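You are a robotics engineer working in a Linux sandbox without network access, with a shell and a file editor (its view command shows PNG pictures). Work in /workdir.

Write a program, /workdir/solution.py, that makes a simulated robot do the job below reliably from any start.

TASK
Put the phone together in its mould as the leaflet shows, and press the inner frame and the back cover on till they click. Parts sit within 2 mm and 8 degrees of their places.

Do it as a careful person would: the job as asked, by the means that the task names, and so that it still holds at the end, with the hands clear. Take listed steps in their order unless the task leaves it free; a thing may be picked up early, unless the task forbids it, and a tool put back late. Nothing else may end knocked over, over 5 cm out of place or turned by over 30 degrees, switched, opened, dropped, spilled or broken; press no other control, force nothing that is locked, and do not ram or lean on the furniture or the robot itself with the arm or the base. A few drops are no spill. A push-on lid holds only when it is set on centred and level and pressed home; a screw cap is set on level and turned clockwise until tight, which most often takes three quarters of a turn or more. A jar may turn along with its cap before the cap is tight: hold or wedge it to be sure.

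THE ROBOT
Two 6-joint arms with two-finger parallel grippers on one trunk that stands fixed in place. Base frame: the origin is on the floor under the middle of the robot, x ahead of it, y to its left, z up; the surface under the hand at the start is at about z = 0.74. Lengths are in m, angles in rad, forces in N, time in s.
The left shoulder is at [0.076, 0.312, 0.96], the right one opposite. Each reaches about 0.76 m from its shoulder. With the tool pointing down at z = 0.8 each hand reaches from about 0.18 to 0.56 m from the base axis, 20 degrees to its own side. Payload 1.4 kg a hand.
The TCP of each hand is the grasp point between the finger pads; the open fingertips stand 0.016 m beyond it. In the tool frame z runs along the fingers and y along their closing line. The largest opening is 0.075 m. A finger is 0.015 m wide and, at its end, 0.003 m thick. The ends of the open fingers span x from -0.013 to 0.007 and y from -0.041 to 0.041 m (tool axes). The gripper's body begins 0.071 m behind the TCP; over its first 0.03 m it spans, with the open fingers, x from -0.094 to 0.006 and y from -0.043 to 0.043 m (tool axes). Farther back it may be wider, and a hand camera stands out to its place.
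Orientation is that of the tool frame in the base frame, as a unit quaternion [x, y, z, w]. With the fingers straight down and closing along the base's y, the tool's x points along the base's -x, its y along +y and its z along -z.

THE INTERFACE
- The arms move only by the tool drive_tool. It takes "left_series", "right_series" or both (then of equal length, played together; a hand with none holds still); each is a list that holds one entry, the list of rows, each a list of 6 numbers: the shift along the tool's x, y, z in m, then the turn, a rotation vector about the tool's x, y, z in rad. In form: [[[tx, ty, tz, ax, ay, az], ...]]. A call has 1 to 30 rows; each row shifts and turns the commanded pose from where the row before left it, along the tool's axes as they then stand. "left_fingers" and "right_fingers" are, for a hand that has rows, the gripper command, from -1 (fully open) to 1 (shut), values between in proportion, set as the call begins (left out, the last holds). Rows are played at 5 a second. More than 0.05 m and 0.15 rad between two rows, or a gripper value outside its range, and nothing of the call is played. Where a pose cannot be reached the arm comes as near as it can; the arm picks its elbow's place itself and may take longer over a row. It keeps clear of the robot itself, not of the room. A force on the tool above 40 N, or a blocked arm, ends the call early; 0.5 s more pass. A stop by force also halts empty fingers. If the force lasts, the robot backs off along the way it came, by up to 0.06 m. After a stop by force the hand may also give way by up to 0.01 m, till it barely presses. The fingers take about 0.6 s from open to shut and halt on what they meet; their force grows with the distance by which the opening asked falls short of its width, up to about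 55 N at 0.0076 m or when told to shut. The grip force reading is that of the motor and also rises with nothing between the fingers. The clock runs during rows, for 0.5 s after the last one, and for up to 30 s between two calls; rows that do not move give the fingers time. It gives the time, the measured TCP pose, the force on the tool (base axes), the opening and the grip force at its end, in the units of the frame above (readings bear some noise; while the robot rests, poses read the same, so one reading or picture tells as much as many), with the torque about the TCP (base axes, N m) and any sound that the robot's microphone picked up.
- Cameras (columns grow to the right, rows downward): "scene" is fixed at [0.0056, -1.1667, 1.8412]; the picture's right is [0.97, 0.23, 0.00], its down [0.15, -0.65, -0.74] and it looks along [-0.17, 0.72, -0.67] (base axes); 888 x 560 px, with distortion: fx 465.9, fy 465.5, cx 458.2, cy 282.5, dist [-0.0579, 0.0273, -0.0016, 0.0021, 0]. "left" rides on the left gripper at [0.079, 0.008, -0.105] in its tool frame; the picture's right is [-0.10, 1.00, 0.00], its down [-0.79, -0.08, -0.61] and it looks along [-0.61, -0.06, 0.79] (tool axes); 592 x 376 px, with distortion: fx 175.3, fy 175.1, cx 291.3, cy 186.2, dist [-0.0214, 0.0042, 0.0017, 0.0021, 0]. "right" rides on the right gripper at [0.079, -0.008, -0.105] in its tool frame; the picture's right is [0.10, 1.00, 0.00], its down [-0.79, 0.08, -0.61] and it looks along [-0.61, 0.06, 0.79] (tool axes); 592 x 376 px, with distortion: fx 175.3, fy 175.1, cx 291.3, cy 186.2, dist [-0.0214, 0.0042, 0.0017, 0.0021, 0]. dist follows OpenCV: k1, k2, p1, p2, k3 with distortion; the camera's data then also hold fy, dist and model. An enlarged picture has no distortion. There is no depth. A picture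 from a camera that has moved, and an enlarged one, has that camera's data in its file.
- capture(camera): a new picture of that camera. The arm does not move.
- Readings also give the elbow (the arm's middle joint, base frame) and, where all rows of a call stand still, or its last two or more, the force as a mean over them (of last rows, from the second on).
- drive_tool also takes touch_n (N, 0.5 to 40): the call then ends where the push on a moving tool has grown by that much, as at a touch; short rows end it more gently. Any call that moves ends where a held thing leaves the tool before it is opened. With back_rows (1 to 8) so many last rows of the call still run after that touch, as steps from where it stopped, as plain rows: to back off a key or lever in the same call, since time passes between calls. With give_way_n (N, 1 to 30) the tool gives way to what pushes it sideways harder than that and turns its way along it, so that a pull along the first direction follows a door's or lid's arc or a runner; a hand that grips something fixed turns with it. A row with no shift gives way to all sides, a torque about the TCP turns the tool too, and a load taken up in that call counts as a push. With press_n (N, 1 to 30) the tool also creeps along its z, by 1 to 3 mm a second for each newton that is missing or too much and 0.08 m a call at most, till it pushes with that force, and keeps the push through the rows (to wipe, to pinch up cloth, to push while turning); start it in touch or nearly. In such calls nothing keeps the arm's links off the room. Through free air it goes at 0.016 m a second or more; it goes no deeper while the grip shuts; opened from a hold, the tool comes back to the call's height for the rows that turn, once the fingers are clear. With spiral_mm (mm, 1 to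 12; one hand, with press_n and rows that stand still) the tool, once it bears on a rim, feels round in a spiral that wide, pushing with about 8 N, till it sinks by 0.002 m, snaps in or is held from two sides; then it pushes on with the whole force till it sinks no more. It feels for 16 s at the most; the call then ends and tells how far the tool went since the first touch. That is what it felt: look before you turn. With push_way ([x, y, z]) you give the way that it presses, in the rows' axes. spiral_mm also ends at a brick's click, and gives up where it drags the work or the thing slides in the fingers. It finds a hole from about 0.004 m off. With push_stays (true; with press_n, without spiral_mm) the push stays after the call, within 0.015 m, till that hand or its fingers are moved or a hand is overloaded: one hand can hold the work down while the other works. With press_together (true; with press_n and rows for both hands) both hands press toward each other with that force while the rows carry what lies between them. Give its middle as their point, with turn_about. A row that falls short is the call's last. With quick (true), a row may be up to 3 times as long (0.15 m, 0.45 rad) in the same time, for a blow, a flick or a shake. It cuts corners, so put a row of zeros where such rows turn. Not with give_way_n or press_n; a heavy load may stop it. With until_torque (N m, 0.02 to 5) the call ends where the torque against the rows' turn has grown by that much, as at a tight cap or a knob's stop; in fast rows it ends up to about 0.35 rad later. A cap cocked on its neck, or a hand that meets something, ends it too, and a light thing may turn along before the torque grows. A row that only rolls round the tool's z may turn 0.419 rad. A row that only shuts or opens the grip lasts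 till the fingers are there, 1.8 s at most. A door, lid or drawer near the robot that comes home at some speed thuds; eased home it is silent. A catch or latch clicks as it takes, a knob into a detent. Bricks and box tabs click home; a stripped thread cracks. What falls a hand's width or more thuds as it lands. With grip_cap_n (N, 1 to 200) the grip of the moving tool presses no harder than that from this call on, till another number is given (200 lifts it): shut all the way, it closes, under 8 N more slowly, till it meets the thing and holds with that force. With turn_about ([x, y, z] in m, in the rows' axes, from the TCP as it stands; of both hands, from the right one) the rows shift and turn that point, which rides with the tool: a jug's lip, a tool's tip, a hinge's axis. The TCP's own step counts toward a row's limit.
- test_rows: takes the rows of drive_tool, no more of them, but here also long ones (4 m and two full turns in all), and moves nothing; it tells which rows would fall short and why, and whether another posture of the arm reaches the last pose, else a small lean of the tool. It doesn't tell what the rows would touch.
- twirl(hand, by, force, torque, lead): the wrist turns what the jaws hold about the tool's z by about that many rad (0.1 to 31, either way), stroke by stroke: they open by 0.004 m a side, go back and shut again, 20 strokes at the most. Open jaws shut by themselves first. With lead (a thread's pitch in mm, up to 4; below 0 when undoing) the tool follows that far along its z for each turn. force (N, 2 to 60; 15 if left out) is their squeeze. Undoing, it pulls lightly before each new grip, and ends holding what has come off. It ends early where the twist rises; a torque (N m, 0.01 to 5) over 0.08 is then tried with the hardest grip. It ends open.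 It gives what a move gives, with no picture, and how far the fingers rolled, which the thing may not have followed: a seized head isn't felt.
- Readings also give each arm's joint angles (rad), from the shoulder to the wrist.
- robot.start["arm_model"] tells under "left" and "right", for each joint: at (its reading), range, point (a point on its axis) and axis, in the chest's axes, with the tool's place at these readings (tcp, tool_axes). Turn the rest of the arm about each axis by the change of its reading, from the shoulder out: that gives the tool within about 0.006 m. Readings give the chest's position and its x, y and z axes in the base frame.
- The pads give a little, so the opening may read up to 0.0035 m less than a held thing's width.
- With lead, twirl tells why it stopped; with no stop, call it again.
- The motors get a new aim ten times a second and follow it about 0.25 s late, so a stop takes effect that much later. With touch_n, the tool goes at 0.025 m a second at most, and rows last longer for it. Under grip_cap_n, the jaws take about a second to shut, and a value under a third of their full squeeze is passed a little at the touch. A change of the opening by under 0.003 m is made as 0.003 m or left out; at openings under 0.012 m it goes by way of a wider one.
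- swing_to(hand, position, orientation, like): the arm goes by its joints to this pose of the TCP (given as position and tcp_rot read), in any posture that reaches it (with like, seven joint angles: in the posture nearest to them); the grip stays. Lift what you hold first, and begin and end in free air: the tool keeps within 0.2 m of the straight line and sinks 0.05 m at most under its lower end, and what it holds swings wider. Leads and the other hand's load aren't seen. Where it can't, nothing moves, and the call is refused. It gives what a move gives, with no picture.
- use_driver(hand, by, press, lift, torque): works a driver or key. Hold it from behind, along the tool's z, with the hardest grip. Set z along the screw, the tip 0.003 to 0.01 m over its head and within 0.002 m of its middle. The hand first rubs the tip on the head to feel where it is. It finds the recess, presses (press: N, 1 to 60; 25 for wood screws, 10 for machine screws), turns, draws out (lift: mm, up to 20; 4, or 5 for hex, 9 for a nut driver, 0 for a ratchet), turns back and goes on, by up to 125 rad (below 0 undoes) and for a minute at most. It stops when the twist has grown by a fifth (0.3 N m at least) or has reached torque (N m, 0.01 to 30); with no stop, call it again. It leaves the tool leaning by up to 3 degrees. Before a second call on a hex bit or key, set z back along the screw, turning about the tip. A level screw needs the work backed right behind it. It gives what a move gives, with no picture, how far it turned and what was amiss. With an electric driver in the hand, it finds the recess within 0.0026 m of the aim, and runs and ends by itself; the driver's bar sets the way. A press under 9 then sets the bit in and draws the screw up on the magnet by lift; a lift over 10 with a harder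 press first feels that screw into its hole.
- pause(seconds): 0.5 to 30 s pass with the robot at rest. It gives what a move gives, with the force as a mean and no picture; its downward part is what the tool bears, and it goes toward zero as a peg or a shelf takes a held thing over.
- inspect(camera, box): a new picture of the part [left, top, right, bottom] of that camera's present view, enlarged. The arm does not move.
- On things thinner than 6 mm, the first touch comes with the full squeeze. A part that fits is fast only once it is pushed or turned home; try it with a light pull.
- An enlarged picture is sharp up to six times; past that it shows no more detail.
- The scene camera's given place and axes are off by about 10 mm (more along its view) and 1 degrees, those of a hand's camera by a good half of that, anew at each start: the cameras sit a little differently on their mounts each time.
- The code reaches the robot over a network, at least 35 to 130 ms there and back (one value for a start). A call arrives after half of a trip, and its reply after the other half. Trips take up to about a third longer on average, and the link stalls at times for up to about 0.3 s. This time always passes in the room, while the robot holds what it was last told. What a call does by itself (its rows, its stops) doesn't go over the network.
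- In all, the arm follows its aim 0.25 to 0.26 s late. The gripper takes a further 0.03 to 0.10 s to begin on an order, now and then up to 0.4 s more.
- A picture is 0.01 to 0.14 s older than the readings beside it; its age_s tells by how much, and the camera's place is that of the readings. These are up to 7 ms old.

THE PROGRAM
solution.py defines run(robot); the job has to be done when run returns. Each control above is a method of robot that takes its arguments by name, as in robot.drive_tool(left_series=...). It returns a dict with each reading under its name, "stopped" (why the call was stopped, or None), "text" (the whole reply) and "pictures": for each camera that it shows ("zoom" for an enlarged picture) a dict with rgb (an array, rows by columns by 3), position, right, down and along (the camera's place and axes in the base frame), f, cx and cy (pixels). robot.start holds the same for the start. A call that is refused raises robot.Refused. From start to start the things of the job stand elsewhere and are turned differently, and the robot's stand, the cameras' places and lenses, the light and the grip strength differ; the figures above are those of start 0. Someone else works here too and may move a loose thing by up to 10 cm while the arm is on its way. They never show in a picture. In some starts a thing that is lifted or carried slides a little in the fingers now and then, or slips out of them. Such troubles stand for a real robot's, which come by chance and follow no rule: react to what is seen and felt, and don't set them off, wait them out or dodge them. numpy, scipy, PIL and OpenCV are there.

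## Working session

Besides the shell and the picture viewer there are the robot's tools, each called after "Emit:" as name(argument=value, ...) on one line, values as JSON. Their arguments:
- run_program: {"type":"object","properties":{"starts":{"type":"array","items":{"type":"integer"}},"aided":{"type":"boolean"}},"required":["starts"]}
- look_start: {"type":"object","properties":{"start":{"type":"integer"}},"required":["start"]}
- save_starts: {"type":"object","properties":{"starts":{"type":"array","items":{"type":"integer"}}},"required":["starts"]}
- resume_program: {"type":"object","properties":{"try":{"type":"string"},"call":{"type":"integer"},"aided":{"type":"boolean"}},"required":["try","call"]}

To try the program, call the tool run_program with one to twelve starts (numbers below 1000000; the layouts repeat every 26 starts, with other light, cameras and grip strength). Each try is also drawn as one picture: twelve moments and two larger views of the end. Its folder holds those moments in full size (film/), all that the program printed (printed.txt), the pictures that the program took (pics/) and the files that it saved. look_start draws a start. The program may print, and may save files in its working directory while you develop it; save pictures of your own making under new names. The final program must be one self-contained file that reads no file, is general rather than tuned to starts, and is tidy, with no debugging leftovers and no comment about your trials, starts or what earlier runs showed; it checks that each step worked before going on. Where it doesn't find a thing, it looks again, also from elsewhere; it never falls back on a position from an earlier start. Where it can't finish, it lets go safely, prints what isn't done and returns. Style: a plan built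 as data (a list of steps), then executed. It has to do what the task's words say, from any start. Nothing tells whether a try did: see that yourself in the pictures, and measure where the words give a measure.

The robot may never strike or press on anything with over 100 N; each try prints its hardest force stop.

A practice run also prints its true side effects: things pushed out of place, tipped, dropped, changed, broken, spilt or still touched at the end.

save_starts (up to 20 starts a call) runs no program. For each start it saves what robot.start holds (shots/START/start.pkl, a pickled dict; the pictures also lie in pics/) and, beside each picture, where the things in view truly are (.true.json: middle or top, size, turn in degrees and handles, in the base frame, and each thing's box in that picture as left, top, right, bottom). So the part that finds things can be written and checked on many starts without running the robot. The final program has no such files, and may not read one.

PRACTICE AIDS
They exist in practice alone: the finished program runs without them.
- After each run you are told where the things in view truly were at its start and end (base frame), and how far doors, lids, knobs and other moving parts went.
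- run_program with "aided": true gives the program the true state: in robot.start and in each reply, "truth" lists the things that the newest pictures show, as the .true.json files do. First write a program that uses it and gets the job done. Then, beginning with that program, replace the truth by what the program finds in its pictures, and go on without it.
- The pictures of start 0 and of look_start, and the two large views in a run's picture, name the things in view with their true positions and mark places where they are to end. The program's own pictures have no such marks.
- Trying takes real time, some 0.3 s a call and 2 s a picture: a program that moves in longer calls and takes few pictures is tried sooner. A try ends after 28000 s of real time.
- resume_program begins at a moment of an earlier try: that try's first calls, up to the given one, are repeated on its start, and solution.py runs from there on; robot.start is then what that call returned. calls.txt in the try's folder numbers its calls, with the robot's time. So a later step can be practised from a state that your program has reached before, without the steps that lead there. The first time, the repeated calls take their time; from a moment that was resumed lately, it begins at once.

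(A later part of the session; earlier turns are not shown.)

```bash
cd /workdir; cut -c1-260 runs/042_start119/log.txt | head -90
```

```text
TRUTH scene c 592
STATE nudge 592
  L0l t1020 c595 tip [-74.2 -68.9  32.6] d [0.8 0.3 0.3] !mou 0.61/227 mou 0.60/226 mat 1.00/35 lou 1.00/60 [-59.17 -41.69 1.73 0.32 -0.12 0.28] 
  L1l t1023 c598 tip [-73.    1.8  34.5] d [-0.3 -0.2  1.4] mou 0.72/349 mat 0.92/22 lou 1.00/60 [-59.29 -41.90 1.93 0.11 0.06 0.36] 
  OFFSET loudspeaker [0.01 -0.49 -0.07 0.11 0.06 0.03] sd z 0.20 c 598
  L2l t1028 c601 tip [-59.5 -40.6  16.9] d [-2.7  1.6 -1.4] mou 0.64/235 mat 0.72/31 
  AIM left c 602
  L3l t1033 c605 tip [-53.5 -41.2  11.9] d [ 0.5 -0.   0.4] mou 0.64/237 mat 0.73/33 
  L4l t1042 c609 tip [-54.2 -42.7   7.9] d [ 1.  -0.6 -0.3] mou 0.64/235 mat 0.76/32 
  HOPS 4 first [ 0.3  0.6 -1.1] rms [0.7 2.4 2.1] bias [-0.   0.1 -0.  -0.1 -0.1 -0. ]
  PUSH clicks 0 calls 3 tip [-39.5 -23.2  14.6]
  L5l t1056 c618 tip [-72.6 -71.6  30.7] d [ 0.6 -0.9  0.2] !mou 0.52/249 !mou 0.52/251 mou 0.53/251 mat 1.00/30 lou 1.00/60 [-59.33 -41.01 2.47 -0.11 0.27 0.52] 
  L6l t1059 c621 tip [-73.   -0.   30.4] d [ 0.5  0.1 -0.1] mou 0.67/314 mat 1.00/24 lou 1.00/60 [-59.06 -40.46 2.01 -0.13 0.19 0.39] 
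  OFFSET loudspeaker [0.62 0.58 0.01 -0.13 0.19 0.05] sd z 0.21 c 621
TRUTH after nudge c 622
STATE inner frame 622
PICK inner frame left spot [51.30 0.00 0.50 0.00 0.00 90.00] roll/pitch [ -0. -24.] elbows (0.93 1.10) cost 17.84 cpu 8.29 c 622
  L7l t1071 c626 tip [-93.5  88.6  24.9] d [ 2.8 -0.2  0.6] all 0.67/307 mat 0.68/91 !mou 0.50/96 -!inn 0.65/193 [-147.73 84.33 -3.25 0.06 -0.00 -0.01] inn 0.65/193 [-147.71 84.24 -3.20 0.00 0.00 0.03] 
  AIM left c 627
  L8l t1077 c631 tip [-97.7  84.9  -0.9] d [ 0.3 -0.  -0.3] all 0.63/256 mat 0.92/54 !mou 0.17/72 +!inn 0.66/193 [-147.77 83.95 -3.11 0.01 0.02 0.08] inn 0.67/195 [-147.86 83.88 -3.20 0.00 0.00 0.13] 
  L9l t1106 c643 tip [-96.8  91.7   4.1] d [-1.5  0.6  0.3] all 0.72/262 mat 0.97/57 !mou 0.53/81 +!inn 0.65/191 [-147.86 83.96 -3.18 0.03 0.01 0.13] inn 0.66/192 [-147.88 83.95 -3.20 0.00 0.00 0.11] 
  L10l t1109 c646 tip [-97.5  88.1  -1.1] d [-1.1  0.1 -0.5] all 0.69/252 mat 0.91/53 !mou 0.43/76 +!inn 0.66/193 [-147.87 83.82 -3.11 0.01 0.02 0.14] inn 0.66/192 [-147.94 83.80 -3.20 0.00 0.00 0.16] 
  HOPS 12 first [-1.6 -2.6 -3.9] rms [1.3 1.6 2.3] bias [-0.  -0.1  0.1 -0.2 -0.1 -0.1]
  CLOSED at [0.87 0.80 -0.45 0.00 -0.04 0.19] opening 44.40 of 47.40 kick [-1.6  0.  -0.2]
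TROUBLE the fingers did not shut on the inner frame c 648
TRUTH after pick c 649 inner frame [0.598, 0.186, 0.752] -90.0 tilt 1 [0.75, 0.755];
STATE inner frame 651
  L11l t1124 c659 tip [-170.6  -34.5  148.8] d [ 1.6 -0.5  0.5] all 0.82/698 mat 1.00/410 mou 0.93/273 +rul 1.00/83 MOULD MOVED 0.7
cand inner frame ((0.71 -151.15 84.26 -3.15 0.09) (0.37 -109.38 38.58 -19.99 90.02) (0.36 -85.02 136.47 -20.95 -90.51))
  L12l t1131 c662 tip [-177.3  -30.1   34.9] d [-1.5  0.8 -0.1] all 0.77/476 !mat 0.61/139 mou 0.90/235 +rul 1.00/38 inn 0.78/189 [-151.51 83.93 -3.15 -0.10 0.21 0.18] 
  L13l t1134 c665 tip [-117.9    4.6   34.6] d [-0.6 -0.4 -0.1] all 0.79/450 !mat 0.35/109 mou 0.88/240 +!inn 0.68/196 [-150.99 84.81 -3.45 -0.00 0.09 -0.03] inn 0.67/195 [-150.98 84.77 -3.38 -0.06 0.11 0.04] 
PICK inner frame left spot [51.30 0.00 0.50 0.00 0.00 90.00] roll/pitch [ -0. -24.] elbows (0.94 1.10) cost 17.83 cpu 8.02 c 665
  L14l t1146 c669 tip [-95.6  87.2  24.3] d [ 2.5 -0.5  0. ] all 0.66/296 !mat 0.60/70 mou 0.76/102 -!inn 0.68/201 [-150.99 84.30 -3.06 0.04 0.03 0.17] inn 0.68/200 [-151.00 84.35 -3.20 0.00 0.00 0.16] 
  AIM left c 670
  L15l t1153 c674 tip [-101.7   85.4    1.2] d [-0.8  0.3  0.1] all 0.78/278 mat 0.92/56 mou 0.91/96 +!inn 0.66/193 [-151.01 84.25 -3.17 0.02 0.01 0.18] inn 0.66/193 [-151.02 84.19 -3.20 0.00 0.00 0.19] 
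  L16l t1162 c679 tip [-98.8  87.   -1.4] d [ 0.8 -0.6 -0.7] all 0.77/264 mat 0.92/54 mou 0.87/91 +!inn 0.66/192 [-151.02 84.12 -3.15 0.01 0.01 0.18] inn 0.66/193 [-151.03 84.13 -3.20 0.00 0.00 0.17] 
  L17l t1177 c686 tip [-100.3   87.8   -0.4] d [-0.2 -0.1  0. ] all 0.77/265 mat 0.92/55 mou 0.88/91 +!inn 0.65/191 [-151.02 84.18 -3.28 0.01 -0.01 0.17] inn 0.65/191 [-151.02 84.10 -3.20 0.00 0.00 0.18] 
  HOPS 9 first [-1.2 -2.6 -2.2] rms [0.5 0.6 1.1] bias [ 0.  -0.1 -0.  -0.2 -0.  -0.1]
  CLOSED at [0.30 0.58 0.23 -0.01 -0.07 0.04] opening 44.40 of 47.40 kick [ 0.4 -1.  -0.8]
TROUBLE the fingers did not shut on the inner frame c 688
TRUTH after pick c 689 inner frame [0.599, 0.188, 0.754] -90.0 tilt 0 [0.752, 0.756];
STATE inner frame 691
  L18l t1190 c699 tip [-175.9  -36.2  153.4] d [ 0.4 -0.1  0.7] all 0.94/783 mat 1.00/415 mou 0.94/275 +rul 1.00/85 
cand inner frame ((0.71 -152.37 86.08 -3.19 -0.03) (0.38 -57.99 65.43 -4.62 -177.81) (0.36 -87.30 133.66 -19.93 -89.55))
  L19l t1198 c702 tip [-176.2  -29.2   33.7] d [-0.2  0.4 -0.2] all 0.76/466 !mat 0.60/135 mou 0.88/229 +rul 1.00/36 inn 0.75/186 [-153.40 84.16 -2.58 -0.23 0.22 0.33] 
  L20l t1200 c705 tip [-115.9    8.5   33.7] d [-2.4  0.4 -0.1] all 0.86/490 mat 0.80/139 mou 0.88/243 +!inn 0.55/165 [-152.54 85.37 -3.10 -0.13 0.03 -0.01] inn 0.58/168 [-152.45 85.50 -3.07 -0.18 0.03 -0.02] 
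PICK inner frame left spot [51.30 0.00 0.50 0.00 0.00 90.00] roll/pitch [ -0. -24.] elbows (0.94 1.10) cost 17.83 cpu 8.96 c 705
  L21l t1214 c709 tip [-99.2  87.3  23.6] d [ 2.5 -0.7  0.1] all 0.65/281 !mat 0.60/70 mou 0.80/100 -!inn 0.67/197 [-152.46 85.66 -3.19 0.04 0.00 0.31] inn 0.67/197 [-152.47 85.62 -3.20 0.00 0.00 0.32] 
  AIM left c 710
  L22l t1220 c714 tip [-102.4   86.2   -1.5] d [ 0.5 -0.2 -0.5] all 0.77/261 mat 0.82/51 mou 0.88/92 +!inn 0.67/194 [-152.43 85.42 -3.16 0.00 0.01 0.32] inn 0.67/194 [-152.42 85.37 -3.20 0.00 0.00 0.31] 
  L23l t1235 c721 tip [-101.8   89.1   -0.5] d [-1.4  0.7  0.2] all 0.79/270 mat 0.92/56 mou 0.91/92 +!inn 0.66/192 [-152.36 85.39 -3.15 0.01 0.01 0.31] inn 0.65/191 [-152.36 85.42 -3.20 0.00 0.00 0.30] 
  HOPS 6 first [-1.7 -2.8 -4.4] rms [0.9 1.5 1.9] bias [-0.  -0.  -0.  -0.1 -0.  -0.1]
  CLOSED at [0.20 0.69 0.16 0.05 0.06 0.02] opening 44.40 of 47.40 kick [-0.1 -0.  -0.3]
TROUBLE the fingers did not shut on the inner frame c 723
TRUTH after pick c 724 inner frame [0.599, 0.189, 0.752] -90.0 tilt 0 [0.75, 0.754];
STATE inner frame 726
  L24l t1248 c734 tip [-176.6  -33.5  150. ] d [ 0.6 -0.2  0.2] all 0.95/789 mat 1.00/412 mou 0.94/274 +rul 1.00/83 
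cand inner frame ((0.71 -153.82 86.17 -3.35 -0.01) (0.40 -60.60 62.97 -2.23 -178.29) (0.37 -90.11 133.19 -19.29 -88.37))
  L25l t1256 c737 tip [-176.5  -29.4   35.7] d [0.1 0.  0.1] all 0.87/540 mat 0.90/206 mou 0.88/231 +rul 1.00/37 !inn 0.75/187 [-154.84 84.05 -2.61 -0.27 0.24 0.38] inn 0.74/186 [-154.84 84.02 -2.60 -0.27 0.25 0.39] 
  L26l t1259 c740 tip [-118.1    4.8   34.9] d [-1.3 -0.  -0.5] all 0.87/497 mat 0.89/152 mou 0.88/241 +!inn 0.57/166 [-154.30 84.56 -2.69 -0.23 0.21 0.27] inn 0.59/171 [-153.98 85.31 -3.01 -0.22 0.05 -0.04] 
PICK inner frame left spot [51.30 0.00 0.50 0.00 0.00 90.00] roll/pitch [ -0. -24.] elbows (0.95 1.10) cost 17.80 cpu 8.71 c 740
  L27l t1272 c744 tip [-99.   89.4  21.7] d [ 1.8 -0.7  0.2] !all 0.61/267 all 0.62/268 !mat 0.61/71 mou 0.86/100 -!inn 0.67/199 [-153.93 85.58 -3.20 0.04 0.00 0.32] inn 0.67/199 [-153.95 85.54 -3.20 0.00 0.00 0.33] 
  AIM left c 745
  L28l t1279 c749 tip [-103.3   89.7    2.1] d [-0.7  0.4 -0.1] all 0.79/268 mat 0.82/51 mou 0.93/94 +!inn 0.65/190 [-153.89 85.42 -3.14 0.02 0.02 0.34] inn 0.66/192 [-153.88 85.39 -3.20 0.00 0.00 0.33] 
  L29l t1291 c755 tip [-102.4   89.4    0.2] d [0.1 0.4 0.7] all 0.82/276 mat 0.97/58 mou 0.93/94 +!inn 0.65/190 [-153.89 85.35 -3.20 0.01 0.01 0.33] inn 0.65/189 [-153.89 85.31 -3.20 0.00 0.00 0.33] 
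  L30l t1309 c763 tip [-102.5   87.4   -1. ] d [-0.6 -0.2 -0.7] all 0.77/267 mat 0.87/52 mou 0.92/95 +!inn 0.65/191 [-153.87 85.36 -3.12 0.02 0.02 0.34] inn 0.65/191 [-153.87 85.42 -3.20 0.00 0.00 0.34] 
  HOPS 11 first [ 0.1  0.2 -1.2] rms [1.1 1.6 1.9] bias [ 0.  -0.1 -0.  -0.1 -0.  -0.1]
  CLOSED at [-1.54 -0.05 -0.36 0.07 0.44 -0.23] opening 44.20 of 47.40 kick [0.1 0.8 0.5]
TROUBLE the fingers did not shut on the inner frame c 765
TRUTH after pick c 766 inner frame [0.599, 0.189, 0.752] -90.0 tilt 0 [0.75, 0.755];
STATE inner frame 768
  L31l t1323 c776 tip [-177.1  -33.   149.8] d [ 0.9 -0.2  0.3] all 0.93/773 mat 1.00/411 mou 0.92/270 +rul 1.00/83 
cand inner frame ((0.71 -154.32 86.08 -3.19 -0.00) (0.40 -61.21 62.59 -1.74 -178.38) (0.37 -90.25 133.32 -19.40 -88.65))
  L32l t1330 c779 tip [-177.7  -29.8   31.9] d [0.  0.3 0.1] all 0.82/502 mat 0.75/167 mou 0.88/230 +rul 1.00/36 !inn 0.74/184 [-155.31 84.20 -2.70 -0.25 0.20 0.34] inn 0.75/185 [-155.31 84.16 -2.68 -0.25 0.20 0.34] 
  L33l t1333 c782 tip [-120.5    6.7   34.7] d [-2.8  0.3 -0.5] all 0.87/498 mat 0.90/152 mou 0.88/242 +!inn 0.56/161 [-154.50 85.36 -3.12 -0.13 0.01 -0.03] inn 0.61/176 [-154.37 85.53 -3.14 -0.18 0.02 0.01] 
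PICK inner frame left spot [51.30 0.00 0.50 0.00 0.00 90.00] roll/pitch [ -0. -24.] elbows (0.95 1.10) cost 17.81 cpu 8.42 c 782
  L34l t1346 c786 tip [-99.4  87.1  23.2] d [ 2.  -0.3  0.3] all 0.66/291 !mat 0.59/69 mou 0.87/103 -!inn 0.67/198 [-154.38 85.62 -3.18 0.03 0.01 0.32] inn 0.67/198 [-154.39 85.60 -3.20 0.00 0.00 0.32] 
  AIM left c 787
  L35l t1352 c791 tip [-102.1   87.5    3.4] d [ 0.  -0.1 -0. ] all 0.81/282 mat 0.82/51 mou 0.96/100 +!inn 0.66/193 [-154.32 85.52 -3.15 0.02 0.02 0.33] inn 0.66/193 [-154.32 85.51 -3.20 0.00 0.00 0.32] 
  L36l t1358 c795 tip [-103.4   89.4   -0.9] d [ 0.7 -0.3 -0.2] all 0.81/267 mat 0.89/54 mou 0.93/93 +!inn 0.66/193 [-154.31 85.47 -3.16 0.01 0.01 0.32] inn 0.66/192 [-154.31 85.48 -3.20 0.00 0.00 0.31] 
  HOPS 3 first [ 1.  -1.5  0. ] rms [1.4 0.5 0.8] bias [-0.   0.  -0.1 -0.  -0.2 -0. ]
  CLOSED at [0.38 0.37 -0.29 0.13 -0.02 0.00] opening 44.40 of 47.40 kick [ 0.9 -0.3 -0.2]
TROUBLE the fingers did not shut on the inner frame c 797
TRUTH after pick c 798
STATE inner frame 800
  L37l t1372 c808 tip [-178.6  -32.5  152.1] d [-0.1  0.   0.4] all 0.95/789 mat 1.00/412 mou 0.92/271 +rul 1.00/83 
cand inner frame ((0.70 -155.01 86.20 -3.25 -0.02) (0.38 -62.42 62.09 -0.26 -177.64) (0.36 -90.44 133.57 -19.86 -89.08))
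  L38l t1380 c811 tip [-178.4  -29.7   31.1] d [-1.  -0.  -0.5] all 0.76/460 !mat 0.61/133 mou 0.87/228 +rul 1.00/36 !inn 0.74/182 [-156.07 84.25 -2.60 -0.23 0.21 0.41] inn 0.74/182 [-156.08 84.20 -2.58 -0.23 0.22 0.42] 
  L39l t1382 c814 tip [-118.5    5.6   32.8] d [-0.9  0.3  0.5] all 0.84/482 !mat 0.57/124 mou 0.88/240 +!inn 0.62/181 [-155.09 85.65 -3.30 -0.10 -0.02 0.03] inn 0.60/174 [-155.07 85.60 -3.12 -0.17 0.02 0.04] 
PICK inner frame left spot [51.30 0.00 0.50 0.00 0.00 90.00] roll/pitch [ -0. -24.] elbows (0.95 1.10) cost 17.81 cpu 7.98 c 814
```

```bash
cd /workdir; cat dev/v.py; python3 dev/v.py 042_start119 14 16 -2
```

```text
"""v.py run k1 k2 ... : close-ups of looks (k = last picture, k.i picture i)"""
from common import *
PARTS={p.name:p for p in INNER_PARTS+[FRAME,COVER]}
def load(run):
    L=pickle.load(open(glob.glob(f'runs/{run}*/looks.pkl')[0] if not run.endswith('pkl') else run,'rb'))
    return L
def pics(l): return [Picture(dict(p,rgb=cv2.imdecode(p['png'],1))) for p in l['pictures']]
if __name__=='__main__':
    ims=[];plain='-p' in sys.argv;K=2 if '-2' in sys.argv else 1
    for a in [a for a in sys.argv[1:] if a[0]!='-']:
        if '_' in a: L=load(a);continue
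        k,_,i=a.partition('.');l=L[int(k)];p=pics(l)[int(i or -1)]
        im=cv2.resize(p.rgb.astype(np.uint8),None,fx=K,fy=K,interpolation=cv2.INTER_CUBIC)
        if not plain:
            for q in l['fits']:
                if q['model']: draw(p,Edges(**q['model']),q['eye']@q['found']['T'],(),(255,0,0),im,K)
                elif i=='0': draw(p,MAT_EDGE if q['name']=='mat' else MOULD,q['eye']@q['found']['T'],l['solids'],(0,255,0),im,K)
        cv2.putText(im,a,(3,16),0,.6,(255,255,0),2);ims.append(im)
    sheet(ims,'pics/a.png',3 if K==1 else 2)
```

View /workdir/pics/a.png

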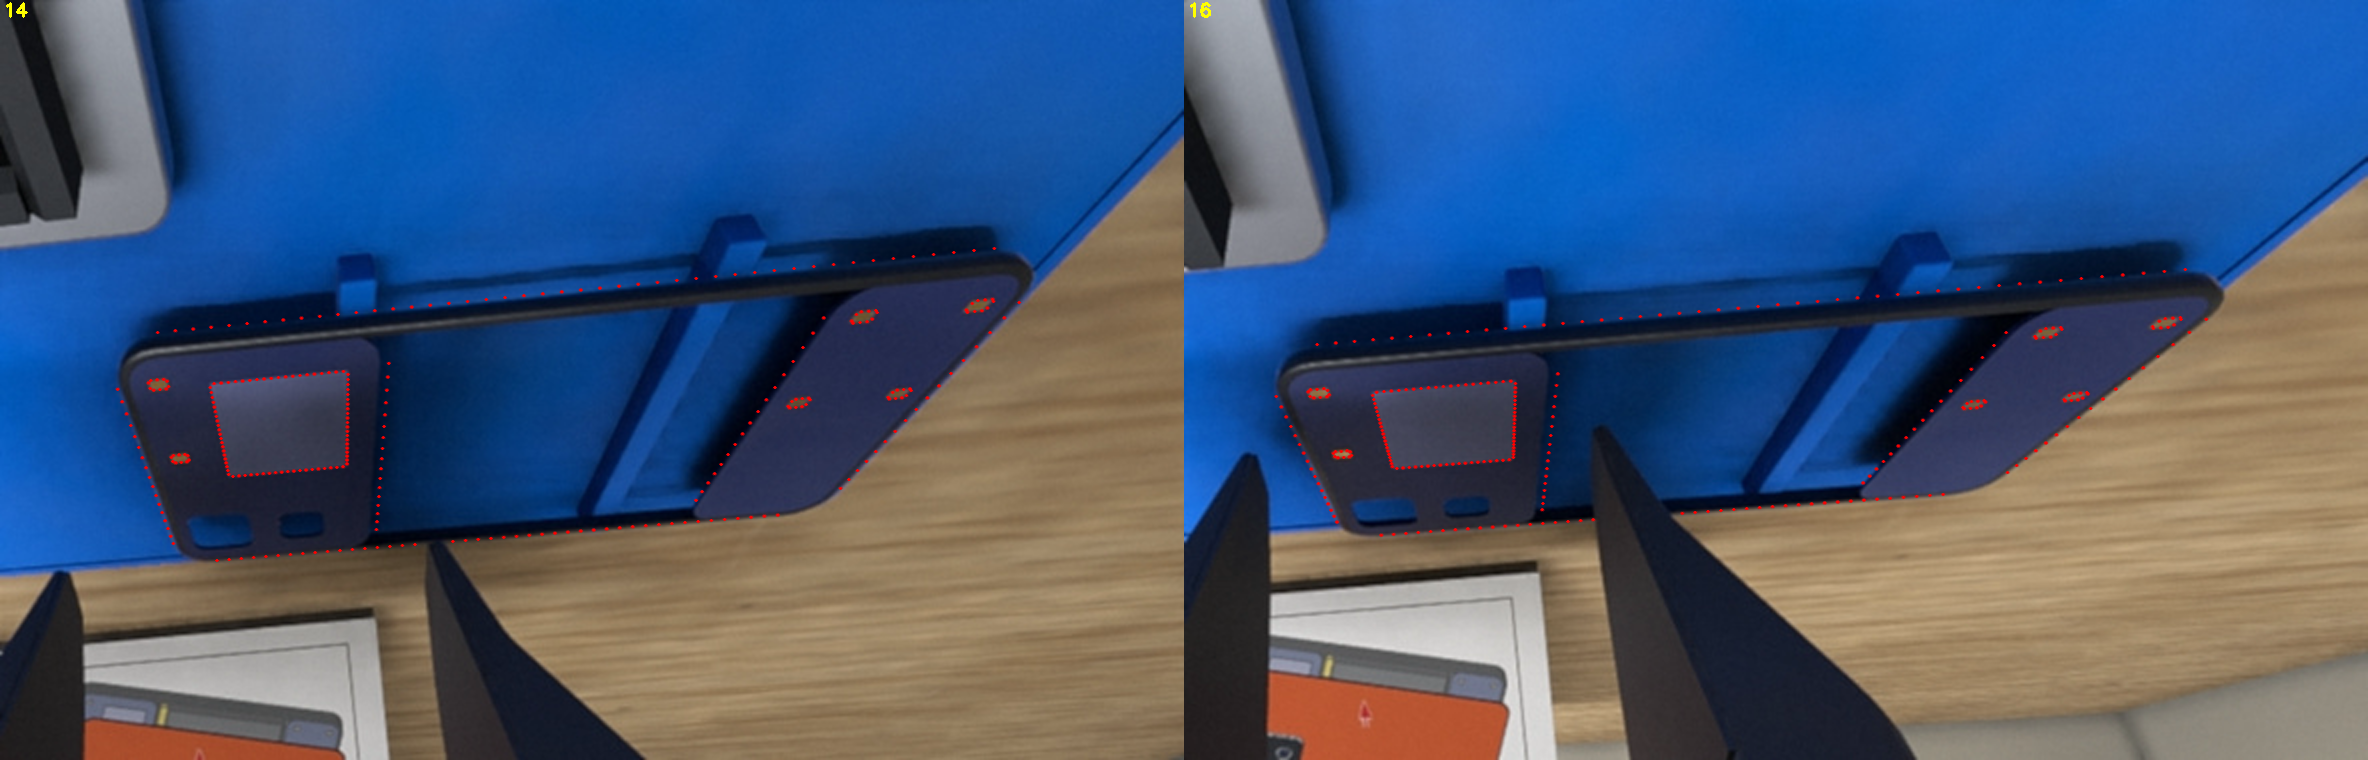

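```bash
cd /workdir; cat src/10_edges.py
```

```text
# ---------------------------------------------------------------- edge models

# How the colour changes on leaving a shape, as weights of red, green and blue.
# ANY takes any change, and STROKE is the middle of a thin white line.
DARK, BRIGHT, WARM, COOL, RED, GREEN, ANY, STROKE = range(8)
CUES = np.array([[1, 1, 1], [-1, -1, -1], [-1.8, 0, 1.5], [1.8, 0, -1.5], [-1.5, 1.5, 1], [1, -2, 1.5], [0, 0, 0],
                 [3, 2, 0]], np.float32) / 3


@dataclass
class Edges:
    """Samples along outlines. Each has three corners of its cross-section, of which the
    outermost as seen from the camera makes the edge."""
    corners: np.ndarray
    normals: np.ndarray
    tangents: np.ndarray
    cues: np.ndarray

    def __add__(self, other):
        return Edges(*(np.concatenate(pair) for pair in zip(vars(self).values(), vars(other).values())))

    def __getitem__(self, keep):
        return Edges(*(column[keep] for column in vars(self).values()))

    @property
    def radius(self):
        return np.linalg.norm(self.corners[:, 0, :2], axis=1).max()

    def thinned(self, count):
        return self[np.unique(np.linspace(0, len(self.cues) - 1, count).astype(int))]

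    def moved(self, T):
        return Edges(carry(T, self.corners), self.normals @ T[:3, :3].T, self.tangents @ T[:3, :3].T, self.cues)

    def seen_from(self, eye):
        outward = np.einsum("nkc,nc->nk", unit(self.corners - eye), self.normals)
        return self.corners[np.arange(len(outward)), outward.argmax(1)]


def edges(points, normals, section, cue):
    """section: (outward offset, height) of the corners of the outline's cross-section."""
    section = np.array((list(section) * 3)[:3], float)
    normals = np.c_[normals, np.zeros(len(normals))]
    corners = np.c_[points, np.zeros(len(points))][:, None] + normals[:, None] * section[None, :, :1]
    corners[..., 2] = section[:, 1]
    return Edges(corners, normals, np.cross(normals, (0, 0, 1)), np.full(len(points), cue))


def line(a, b, normal, section, cue, step=1.5):
    count = max(2, int(np.hypot(b[0] - a[0], b[1] - a[1]) / step) + 1)
    return edges(np.linspace(a, b, count), np.tile(normal, (count, 1)), section, cue)


def rect(x, y, w, h, section, cue, trim=0.8, step=1.5, sides="NSEW", hole=False):
    found = []
    for side in sides:
        n = np.array({"N": (0, 1), "S": (0, -1), "E": (1, 0), "W": (-1, 0)}[side], float)
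        middle = np.array([x, y]) + n * (w / 2, h / 2)
        half = np.abs(n[::-1]) * (w / 2 - trim, h / 2 - trim)
        found.append(line(middle - half, middle + half, -n if hole else n, section, cue, step))
    return join(found)


def patch(x0, x1, y0, y1, section, cue, trim=0.8, step=1.2, sides="NSEW"):
    return rect((x0 + x1) / 2, (y0 + y1) / 2, x1 - x0, y1 - y0, section, cue, trim, step, sides)


def disc(x, y, diameter, section, cue, count=20):
    a = np.arange(count) * 2 * np.pi / count
    normals = np.c_[np.cos(a), np.sin(a)]
    return edges((x, y) + normals * diameter / 2, normals, section, cue)


def ridge(a, b, normal, count):
    """A dark edge in space from a to b, without its very ends."""
    points = np.linspace(a, b, count + 2)[1:-1]
    tangent = unit(np.subtract(b, a))
    normal = unit(normal - tangent * (tangent @ normal))
    return Edges(np.stack([points] * 3, 1), np.tile(normal, (count, 1)), np.tile(tangent, (count, 1)),
                 np.full(count, DARK))


def join(items):
    items = list(items)
    return sum(items[1:], items[0])


def area(x0, x1, y0, y1, z, count=4):
    return np.array([(x, y, z) for x in np.linspace(x0, x1, count) for y in np.linspace(y0, y1, count)])


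def ring(w, h, z, count=5):
    points = area(-w / 2, w / 2, -h / 2, h / 2, z, count)
    return points[np.isclose(np.abs(points[:, :2]), (w / 2, h / 2)).any(1)]


def block(x, y, w, h, z0, z1):
    """A box as half-spaces: rows (n, d) with n . p + d <= 0 inside."""
    return np.array([[1, 0, 0, -x - w / 2], [-1, 0, 0, x - w / 2], [0, 1, 0, -y - h / 2],
                     [0, -1, 0, y - h / 2], [0, 0, 1, -z1], [0, 0, -1, z0]], float)


def hull(points):
    return np.unique(ConvexHull(points).equations.round(6), axis=0)


def placed(solids, T):
    back = inv(T)
    return [solid @ back for solid in solids]


def lift_over(points, blocks, beside, above):
    """How far the points have to rise to clear upright blocks by these margins."""
    blocks = np.array(blocks)
    outside = blocks[..., :3] @ points.T + blocks[..., 3:]
    return np.where(outside[:, :4].max(1) < beside, above - outside[:, 4], 0).max()


def hidden(points, eye, solids, margin=0.3):
    """Which points have one of the convex solids between them and the eye."""
    rays = eye - points
    blocked = np.zeros(len(points), bool)
    for solid in solids:
        height = points @ solid[:, :3].T + solid[:, 3] - margin
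        rate = rays @ solid[:, :3].T
        t = -height / np.where(np.abs(rate) < 1e-9, 1e-9, rate)
        enter = np.where(rate < 0, t, 0).max(1).clip(0)
        leave = np.where(rate >= 0, t, 1).min(1)
        blocked |= enter < leave
    return blocked


# ---------------------------------------------------------------- fitting models to pictures

def likeness(rgb, colour):
    """From 0 to 1, how well pixels go with a colour, allowing for shade and colour cast."""
    total, due = rgb.sum(-1) + 40, sum(colour) + 40
    tint = ((rgb + 13) / total[..., None] - (np.array(colour) + 13) / due) / 0.13
    return np.exp(-0.5 * ((tint ** 2).sum(-1) + (np.log(total / due) / 0.7) ** 2)).astype(np.float32)


class Picture:
    """A picture without distortion; points are given in the camera's frame."""

    def __init__(self, data):
        self.f, self.centre = data["f"], np.array([data["cx"], data["cy"]])
        self.rgb = np.asarray(data["rgb"], np.float32)
        self.size = np.array(self.rgb.shape[1::-1])

    def project(self, points):
        return self.centre + self.f * points[..., :2] / np.maximum(points[..., 2:], 1e-3)

    def shows(self, points, border=0.0):
        uv = self.project(points)
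        return (points[..., 2] > 20) & (uv >= border).all(-1) & (uv <= self.size - 1 - border).all(-1)

    def sample(self, uv, blur=0.0):
        rgb = cv2.GaussianBlur(self.rgb, (0, 0), blur) if blur else self.rgb
        flat_uv = uv.reshape(len(uv), -1, 2).astype(np.float32)
        colours = cv2.remap(rgb, flat_uv, None, cv2.INTER_LINEAR, borderMode=cv2.BORDER_REPLICATE)
        return colours.reshape(uv.shape[:-1] + (3,))


class Probe:
    """The colour steps across a model's edges in one picture, within reach (mm) of where they are due."""
    STEP = 0.5

    def __init__(self, picture, points, model, T, reach):
        seen = carry(T, points)
        uv = picture.project(seen)
        along = unit(picture.project(carry(T, points + 0.1 * model.tangents)) - uv)
        across = along[:, ::-1] * (1, -1)
        outward = picture.project(carry(T, points + 0.1 * model.normals)) - uv
        across *= np.sign((outward * across).sum(1, keepdims=True))
        self.scale, self.endwise = picture.f / seen[:, 2], np.abs(model.normals[:, 0]) > 0.7
        towards = (np.c_[across, -(across * seen[:, :2]).sum(1) / seen[:, 2]] * self.scale[:, None]) @ T[:3, :3]
        # How far (px) each sample moves across its edge with a shift or turn of the model in its own frame.
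        self.slopes = np.c_[towards, np.cross(points, towards)]
        self.reach = np.maximum(reach * self.scale, 1.5)
        count = int(np.ceil((min(self.reach.max(), 120) + 3) / self.STEP))
        self.offsets = np.arange(-count, count + 1) * self.STEP
        spots = uv[:, None] + self.offsets[:, None] * across[:, None]
        colours = sum(picture.sample(spots + k * along[:, None]) for k in (-2, -1, 0, 1, 2)) / 5
        change = gaussian_filter1d(colours, 1.3, axis=1, order=1, mode="nearest") / self.STEP
        self.rise = np.where(model.cues[:, None] == ANY, np.sqrt((change ** 2).mean(2)),
                             np.einsum("nkc,nc->nk", change, CUES[model.cues]))
        strokes = model.cues == STROKE
        self.rise[strokes] = -gaussian_filter1d(self.rise[strokes], 1.3, axis=1, order=1, mode="nearest") / self.STEP
        self.contrast = self.rise / (gaussian_filter1d(colours.mean(2), 4, axis=1, mode="nearest") + 15)
        self.contrast[((spots < 1) | (spots > picture.size - 2)).any(2)] = 0

    def matches(self):
        """For each sample the offset (px) of the best step, and whether there is a clear one."""
        rows = np.arange(len(self.scale))
        peak = np.zeros_like(self.rise, bool)
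        peak[:, 1:-1] = (self.rise[:, 1:-1] > self.rise[:, :-2]) & (self.rise[:, 1:-1] >= self.rise[:, 2:])
        away = np.abs(self.offsets) / self.reach[:, None]
        worth = np.where(peak & (away <= 1), np.minimum(self.contrast, 0.25) * (1 - 0.5 * away), 0)
        best = worth.argmax(1).clip(1, len(self.offsets) - 2)
        before, at, after = (self.rise[rows, best + k] for k in (-1, 0, 1))
        fine = np.clip((before - after) / np.minimum(2 * (before - 2 * at + after), -1e-6), -0.5, 0.5)
        return self.offsets[best] + fine * self.STEP, (worth[rows, best] > 0.02) & (at > 1.5)

    def support(self, moves):
        """For each of a cloud of small moves of the model (rows of twists), how well its samples then lie on steps."""
        shifts = moves @ self.slopes.T / self.STEP
        width = 2 * int(np.median(shifts.std(0)) / 5 + 1) + 1
        worth = np.minimum(self.contrast / 0.08, 1).clip(0).astype(np.float32)
        worth = cv2.blur(cv2.dilate(worth, np.ones((1, width), np.uint8)), (width, 1))
        worth -= worth.mean(1, keepdims=True)
        columns = np.rint(shifts + len(self.offsets) // 2).astype(int).clip(0, len(self.offsets) - 1)
        return worth[np.arange(len(self.scale)), columns].sum(1)


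@dataclass
class Fit:
    """A pose, the share and the count of edge samples that bear it out, and its covariance."""
    T: np.ndarray
    share: float = 0.0
    count: int = 0
    doubt: np.ndarray = None


def covariance(doubt):
    return np.diag(np.square(doubt)) if np.ndim(doubt) == 1 else doubt


def narrowing(reach, least=0.45):
    """The reaches for a fit that begins with this one."""
    return [*np.geomspace(max(reach, 0.8), least, int(np.log(max(reach, 0.8) / least) / 0.45) + 2), least]


@dataclass
class Sight:
    """Pictures from one place. T takes the frame in which models are posed to the camera's frame;
    solids, in the camera's frame, may hide them."""
    pictures: list
    T: np.ndarray
    solids: list

    @property
    def eye(self):
        return inv(self.T)[:3, 3]

    def probes(self, model, T, reach):
        T = self.T @ T
        points = model.seen_from(inv(T)[:3, 3])
        free = ~hidden(carry(T, points), np.zeros(3), self.solids)
        made = []
        for picture in sorted(self.pictures, key=lambda p: -p.f):
            inside = free & picture.shows(carry(T, points), 4)
            if inside.any():
                made.append(Probe(picture, points[inside], model[inside], T, reach))
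                free &= ~inside
        return made

    def search(self, model, T, doubt):
        """Tries poses within the doubt of T at random, and closes in on one in which many of the model's edges are met."""
        doubt, move = 1.5 * covariance(doubt), np.zeros(6)
        spread = np.sqrt(np.diag(doubt))
        found = self.probes(model.thinned(250), T, 3 * (spread[:3].max() + spread[3:].max() * model.radius))
        for count in (4000, 2000, 1200, 800, 800) if found else ():
            moves = DICE.multivariate_normal(move, doubt, count, check_valid="ignore")
            best = moves[np.argsort(sum(p.support(moves) for p in found))[-30:]]
            move, doubt = best[-8:].mean(0), 1.3 * np.cov(best.T)
        return T @ pose(move[:3], move[3:])

    def seek(self, model, T, doubt, reach, grain=0.1, shift=0.0):
        """The best of a few fits that begin with a search, which goes farther than the doubt by a shift in the model's plane."""
        wider = covariance(doubt) + covariance([shift, shift, 0, 0, 0, 0])
        return max((self.fit(model, self.search(model, T, wider), doubt, narrowing(reach), T, grain) for _ in range(5)),
                   key=lambda found: found.count)

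    def fit(self, model, T, doubt, reaches=(1.2, 0.7, 0.4), prior=None, grain=0.1):
        """Refines the pose T of a model. doubt: how far it may lie from the prior pose (T if none is given),
        along and about the model's axes. grain (mm): how little a single sample is to be trusted."""
        prior, doubt = T if prior is None else prior, covariance(doubt)
        stiffness = np.linalg.inv(doubt)
        for reach in reaches:
            found = self.probes(model, T, reach)
            if not found:
                return Fit(prior, doubt=doubt)
            offsets, clear = (np.concatenate(x) for x in zip(*(p.matches() for p in found)))
            slopes = np.concatenate([p.slopes for p in found])
            scale = np.concatenate([p.scale for p in found])
            noise = np.hypot(0.3, grain * scale)
            strayed, move = twist(inv(prior) @ T), np.zeros(6)
            for width in (reach, reach / 2, reach / 3, reach / 4, reach / 4):
                miss = (offsets - slopes @ move) / np.maximum(width * scale, 0.5)
                weights = clear / (1 + miss ** 2) ** 2 / noise ** 2 / 4
                normal = slopes.T @ (slopes * weights[:, None]) + stiffness
                move = np.linalg.solve(normal, slopes.T @ (weights * offsets) - stiffness @ strayed)
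            T = T @ pose(move[:3], move[3:])
        met = clear & (np.abs(offsets - slopes @ move) < np.maximum(0.2 * scale, 0.7))
        # A model that lies off along one of its axes still meets all its edges that run that way.
        endwise = np.concatenate([p.endwise for p in found])
        poorer = min((met[kind].sum() + 5) / (kind.sum() + 5) for kind in (endwise, ~endwise))
        return Fit(T, min(met.mean(), 1.25 * poorer), int(met.sum()), np.linalg.inv(normal))

    def top_view(self, middle, half, z, scale):
        """A square of the plane at height z as seen from above, and where in it something is seen."""
        steps = np.arange(-half, half + 1) / scale
        x, y = np.meshgrid(middle[0] + steps, middle[1] + steps)
        points = carry(self.T, np.dstack([x, y, np.full_like(x, z)]))
        view, seen = np.zeros(x.shape + (3,), np.float32), np.zeros(x.shape, bool)
        for picture in sorted(self.pictures, key=lambda p: p.f):
            inside = picture.shows(points, 1)
            if inside.any():
                blur = max(0.4 * picture.f / np.median(points[inside, 2]) / scale, 0.3)
                view[inside] = picture.sample(picture.project(points), blur)[inside]
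                seen |= inside
        coarse = points[::4, ::4]
        blocked = hidden(coarse.reshape(-1, 3), np.zeros(3), self.solids, 1.5).reshape(coarse.shape[:2])
        seen &= ~np.kron(blocked, np.ones((4, 4), bool))[:len(x), :len(x)]
        return view, cv2.erode(seen.astype(np.uint8), np.ones((5, 5), np.uint8))

    def locate(self, model, paint, middle, reach, z, yaws, scale):
        """The few level poses at height z, within reach of middle, in which a model's edges and its paint (pairs of
        a colour and points) are best met, the best first. scale (px/mm) sets how nearly they have to be met."""
        model, eye = model.thinned(70), self.eye
        level = z + model.corners[..., 2].mean()
        inner, margin = int(reach * scale), int((model.radius + 8) * scale) + 1
        view, seen = self.top_view(middle, inner + margin, level, scale)
        size = 2 * inner + 1
        light = cv2.GaussianBlur(view.mean(2), (0, 0), 2.5) + 15
        slope = [cv2.Sobel(view, -1, *d) * (seen / light / 8)[..., None] for d in ((1, 0), (0, 1))]
        painted = [likeness(view, colour) * seen / len(points) / len(paint) for colour, points in paint]

        @functools.lru_cache(None)
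        def steps(cue, way):
            c, s = np.cos(way * np.pi / 12), np.sin(way * np.pi / 12)
            across, along = c * slope[0] + s * slope[1], c * slope[1] - s * slope[0]
            if cue == ANY:
                step = np.sqrt((across ** 2).mean(2)) - np.sqrt((along ** 2).mean(2))
            else:
                step = across @ CUES[cue] - np.abs(along @ CUES[cue])
            met = cv2.dilate((step / (step.clip(0) + 0.04)).clip(0).astype(np.float32), np.ones((2, 2), np.uint8))
            return (met - 0.5 * cv2.blur(met, (13, 13))) / len(model.cues)

        def window(layer, point):
            ray = point - eye
            spot = (eye + ray * (level - eye[2]) / ray[2])[:2] - middle
            u, v = np.rint(spot * scale + margin + 0.25).astype(int).clip(0, 2 * margin)
            return layer[v:v + size, u:u + size]

        scores = []
        for yaw in yaws:
            T = flat(*middle, z, yaw)
            posed = model.moved(T)
            ways = np.rint(np.arctan2(posed.normals[:, 1], posed.normals[:, 0]) * 12 / np.pi).astype(int) % 24
            scores.append(sum(window(steps(*kind), p) for p, *kind in zip(posed.seen_from(eye), posed.cues, ways))
                          + sum(window(layer, p) for layer, (_, ps) in zip(painted, paint) for p in carry(T, ps)))
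        best, turns, found = np.max(scores, 0).astype(np.float32) / 2, np.argmax(scores, 0), []
        for _ in range(3):
            _, top, _, (u, v) = cv2.minMaxLoc(best)
            found.append(Fit(flat(*(middle + (np.array([u, v]) - inner) / scale), z, yaws[turns[v, u]]), top))
            cv2.circle(best, (u, v), int(model.radius * scale / 2) + 2, 0, -1)
        return found
```

```bash
cd /workdir; for r in runs/029_* runs/027*; do echo $r; grep -o "inn 0.[0-9]*/[0-9]*" $r/log.txt | tr '\n' ' '; echo; done; cat dev/refine.py | head -80
```

```text
runs/029_start104
inn 0.85/252 inn 0.78/231 inn 0.83/247 inn 0.74/222 inn 0.74/222 inn 0.77/229 inn 0.80/228 inn 0.98/108 
runs/029_start107
inn 0.76/226 inn 0.81/240 inn 0.78/232 inn 0.78/223 inn 0.94/131 
runs/029_start108
inn 0.83/248 inn 0.82/245 inn 0.80/239 inn 0.79/226 
runs/029_start113
inn 0.87/212 inn 0.85/200 inn 0.45/117 inn 0.91/234 inn 0.70/159 inn 0.83/187 inn 0.85/219 inn 0.85/193 inn 0.84/189 inn 0.45/97 inn 0.46/98 inn 0.70/192 inn 0.70/192 inn 0.73/200 inn 0.73/200 inn 0.88/228 inn 0.88/200 inn 0.86/195 inn 0.82/183 inn 0.36/77 inn 0.37/78 inn 0.69/184 inn 0.69/184 inn 0.64/178 inn 0.69/191 inn 0.69/206 inn 0.69/206 inn 0.66/192 inn 0.66/192 inn 0.65/190 inn 0.65/191 inn 0.73/187 inn 0.73/187 inn 0.69/190 inn 0.73/202 inn 0.85/220 inn 0.87/195 inn 0.28/76 inn 0.82/184 inn 0.75/156 
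runs/029_start116
inn 0.71/211 inn 0.72/218 inn 0.77/230 inn 0.76/225 inn 0.76/216 inn 0.98/137 
runs/029_start119
inn 0.84/232 inn 0.11/32 inn 0.86/202 inn 0.59/163 inn 0.78/182 inn 0.68/156 inn 0.75/172 inn 0.77/179 inn 0.76/166 
runs/029_start122
inn 0.75/224 inn 0.08/60 inn 0.73/218 inn 0.76/225 inn 0.74/222 inn 0.74/220 inn 0.61/182 inn 0.77/230 inn 0.69/197 inn 0.69/198 
runs/029_start124
inn 0.88/252 inn 0.20/81 inn 0.88/227 inn 0.94/260 inn 0.34/89 inn 0.90/237 inn 0.89/232 inn 0.87/260 inn 0.83/247 inn 0.84/250 inn 0.84/236 inn 0.97/136 
runs/027_start5
inn 0.82/245 inn 0.83/247 inn 0.82/244 inn 0.82/234 
from common import *
def refine(make,p0,sig,groups,reaches,verbose=True):
    """groups: dict(T,doubt,views=[(sight,arg)]); make(p,arg)->Edges with constant count; T in the sights' frame"""
    names=list(p0);p=np.array([p0[k] for k in names],float);pp=p.copy();sg=np.array([sig.get(k,2.0) for k in names]);n=len(p)
    for g in groups: g.setdefault('prior',g['T'].copy())
    mk=lambda p,a:make(dict(zip(names,p)),a)
    for reach in reaches:
        A=[];b=[];sc=[];own=[]
        for gi,g in enumerate(groups):
            for S,arg in g['views']:
                T=S.T@g['T'];eye=inv(T)[:3,3]
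                m=mk(p,arg);P=m.seen_from(eye);free=~hidden(carry(T,P),np.zeros(3),S.solids)
                dP=np.array([(mk(p+1e-3*e,arg).seen_from(eye)-P)/1e-3 for e in np.eye(n)]).clip(-100,100)
                for pic in sorted(S.pictures,key=lambda q:-q.f):
                    ins=free&pic.shows(carry(T,P),4)
                    if not ins.any(): continue
                    free&=~ins
                    pr=Probe(pic,P[ins],m[ins],T,reach)
                    off,ok=pr.matches();Sl=pr.slopes;J=np.zeros((len(off),n+6*len(groups)))
                    J[:,:n]=np.einsum('pnc,nc->np',dP[:,ins],Sl[:,:3]);J[:,n+6*gi:n+6*gi+6]=Sl
                    A.append(J[ok]);b.append(off[ok]);sc.append(pr.scale[ok]);own.append(ok)
        A=np.concatenate(A);b=np.concatenate(b);sc=np.concatenate(sc)
        K=1/np.r_[sg,np.concatenate([g['doubt'] for g in groups])]**2
        st=np.r_[p-pp,np.concatenate([twist(inv(g['prior'])@g['T']) for g in groups])];x=np.zeros(len(K))
        for w in (reach,reach/2,reach/3,reach/4):
            W=1/(1+((b-A@x)/np.maximum(w*sc,.5))**2)**2/np.hypot(.3,.05*sc)**2
            N=A.T@(A*W[:,None])+np.diag(K);x=np.linalg.solve(N,A.T@(W*b)-K*st)
        p+=x[:n]
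        for gi,g in enumerate(groups): g['T']=g['T']@pose(x[n+6*gi:n+6*gi+3],x[n+6*gi+3:n+6*gi+6])
    sd=np.sqrt(np.diag(np.linalg.inv(N)))
    if verbose: print(' '.join(f'{k}={v:.2f}({s*100:.0f})' for k,v,s in zip(names,p,sd)),'| med miss mm %.3f'%np.median(abs(b-A@x)/sc),'clear %.2f'%np.concatenate(own).mean())
    return dict(zip(names,p))
```

```bash
cd /workdir; python3 dev/v.py 042_start119 12 13 029_start108 -2 -p; grep -n "inn 0" runs/029_start108/log.txt runs/029_start124/log.txt | cut -c1-80
```

```text
runs/029_start108/log.txt:243:  L101l t759 c480 tip [-145.2   86.5   21.2] d [-0
runs/029_start108/log.txt:244:  L102l t764 c484 tip [-144.8   83.2    1.5] d [ 1
runs/029_start108/log.txt:245:  L103l t779 c491 tip [-146.3   85.1   -1.1] d [ 0
runs/029_start108/log.txt:248:  L104l t782 c495 tip [-145.9   85.2   -1.3] d [-0
runs/029_start124/log.txt:318:  L141l t1024 c649 tip [-189.    82.9   24.3] d [ 
runs/029_start124/log.txt:319:  L142l t1030 c653 tip [-193.4   84.1   -4. ] d [ 
runs/029_start124/log.txt:325:  L144l t1071 c669 tip [-193.7   85.3   26.9] d [-
runs/029_start124/log.txt:326:  L145l t1076 c673 tip [-191.6   81.5   -4.8] d [ 
runs/029_start124/log.txt:327:  L146l t1088 c679 tip [-192.8   81.6   -3.1] d [-
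runs/029_start124/log.txt:333:  L148l t1110 c689 tip [-178.1   83.9   24.2] d [-
runs/029_start124/log.txt:334:  L149l t1116 c693 tip [-176.5   81.1   -1.1] d [0
runs/029_start124/log.txt:335:  L150l t1130 c700 tip [-178.3   81.3   -3.9] d [-
runs/029_start124/log.txt:338:  L151l t1133 c704 tip [-177.9   78.6   -2.3] d [-
runs/029_start124/log.txt:352:  L157l t1158 c725 tip [-31.3  50.3  20.1] d [-1.3
```

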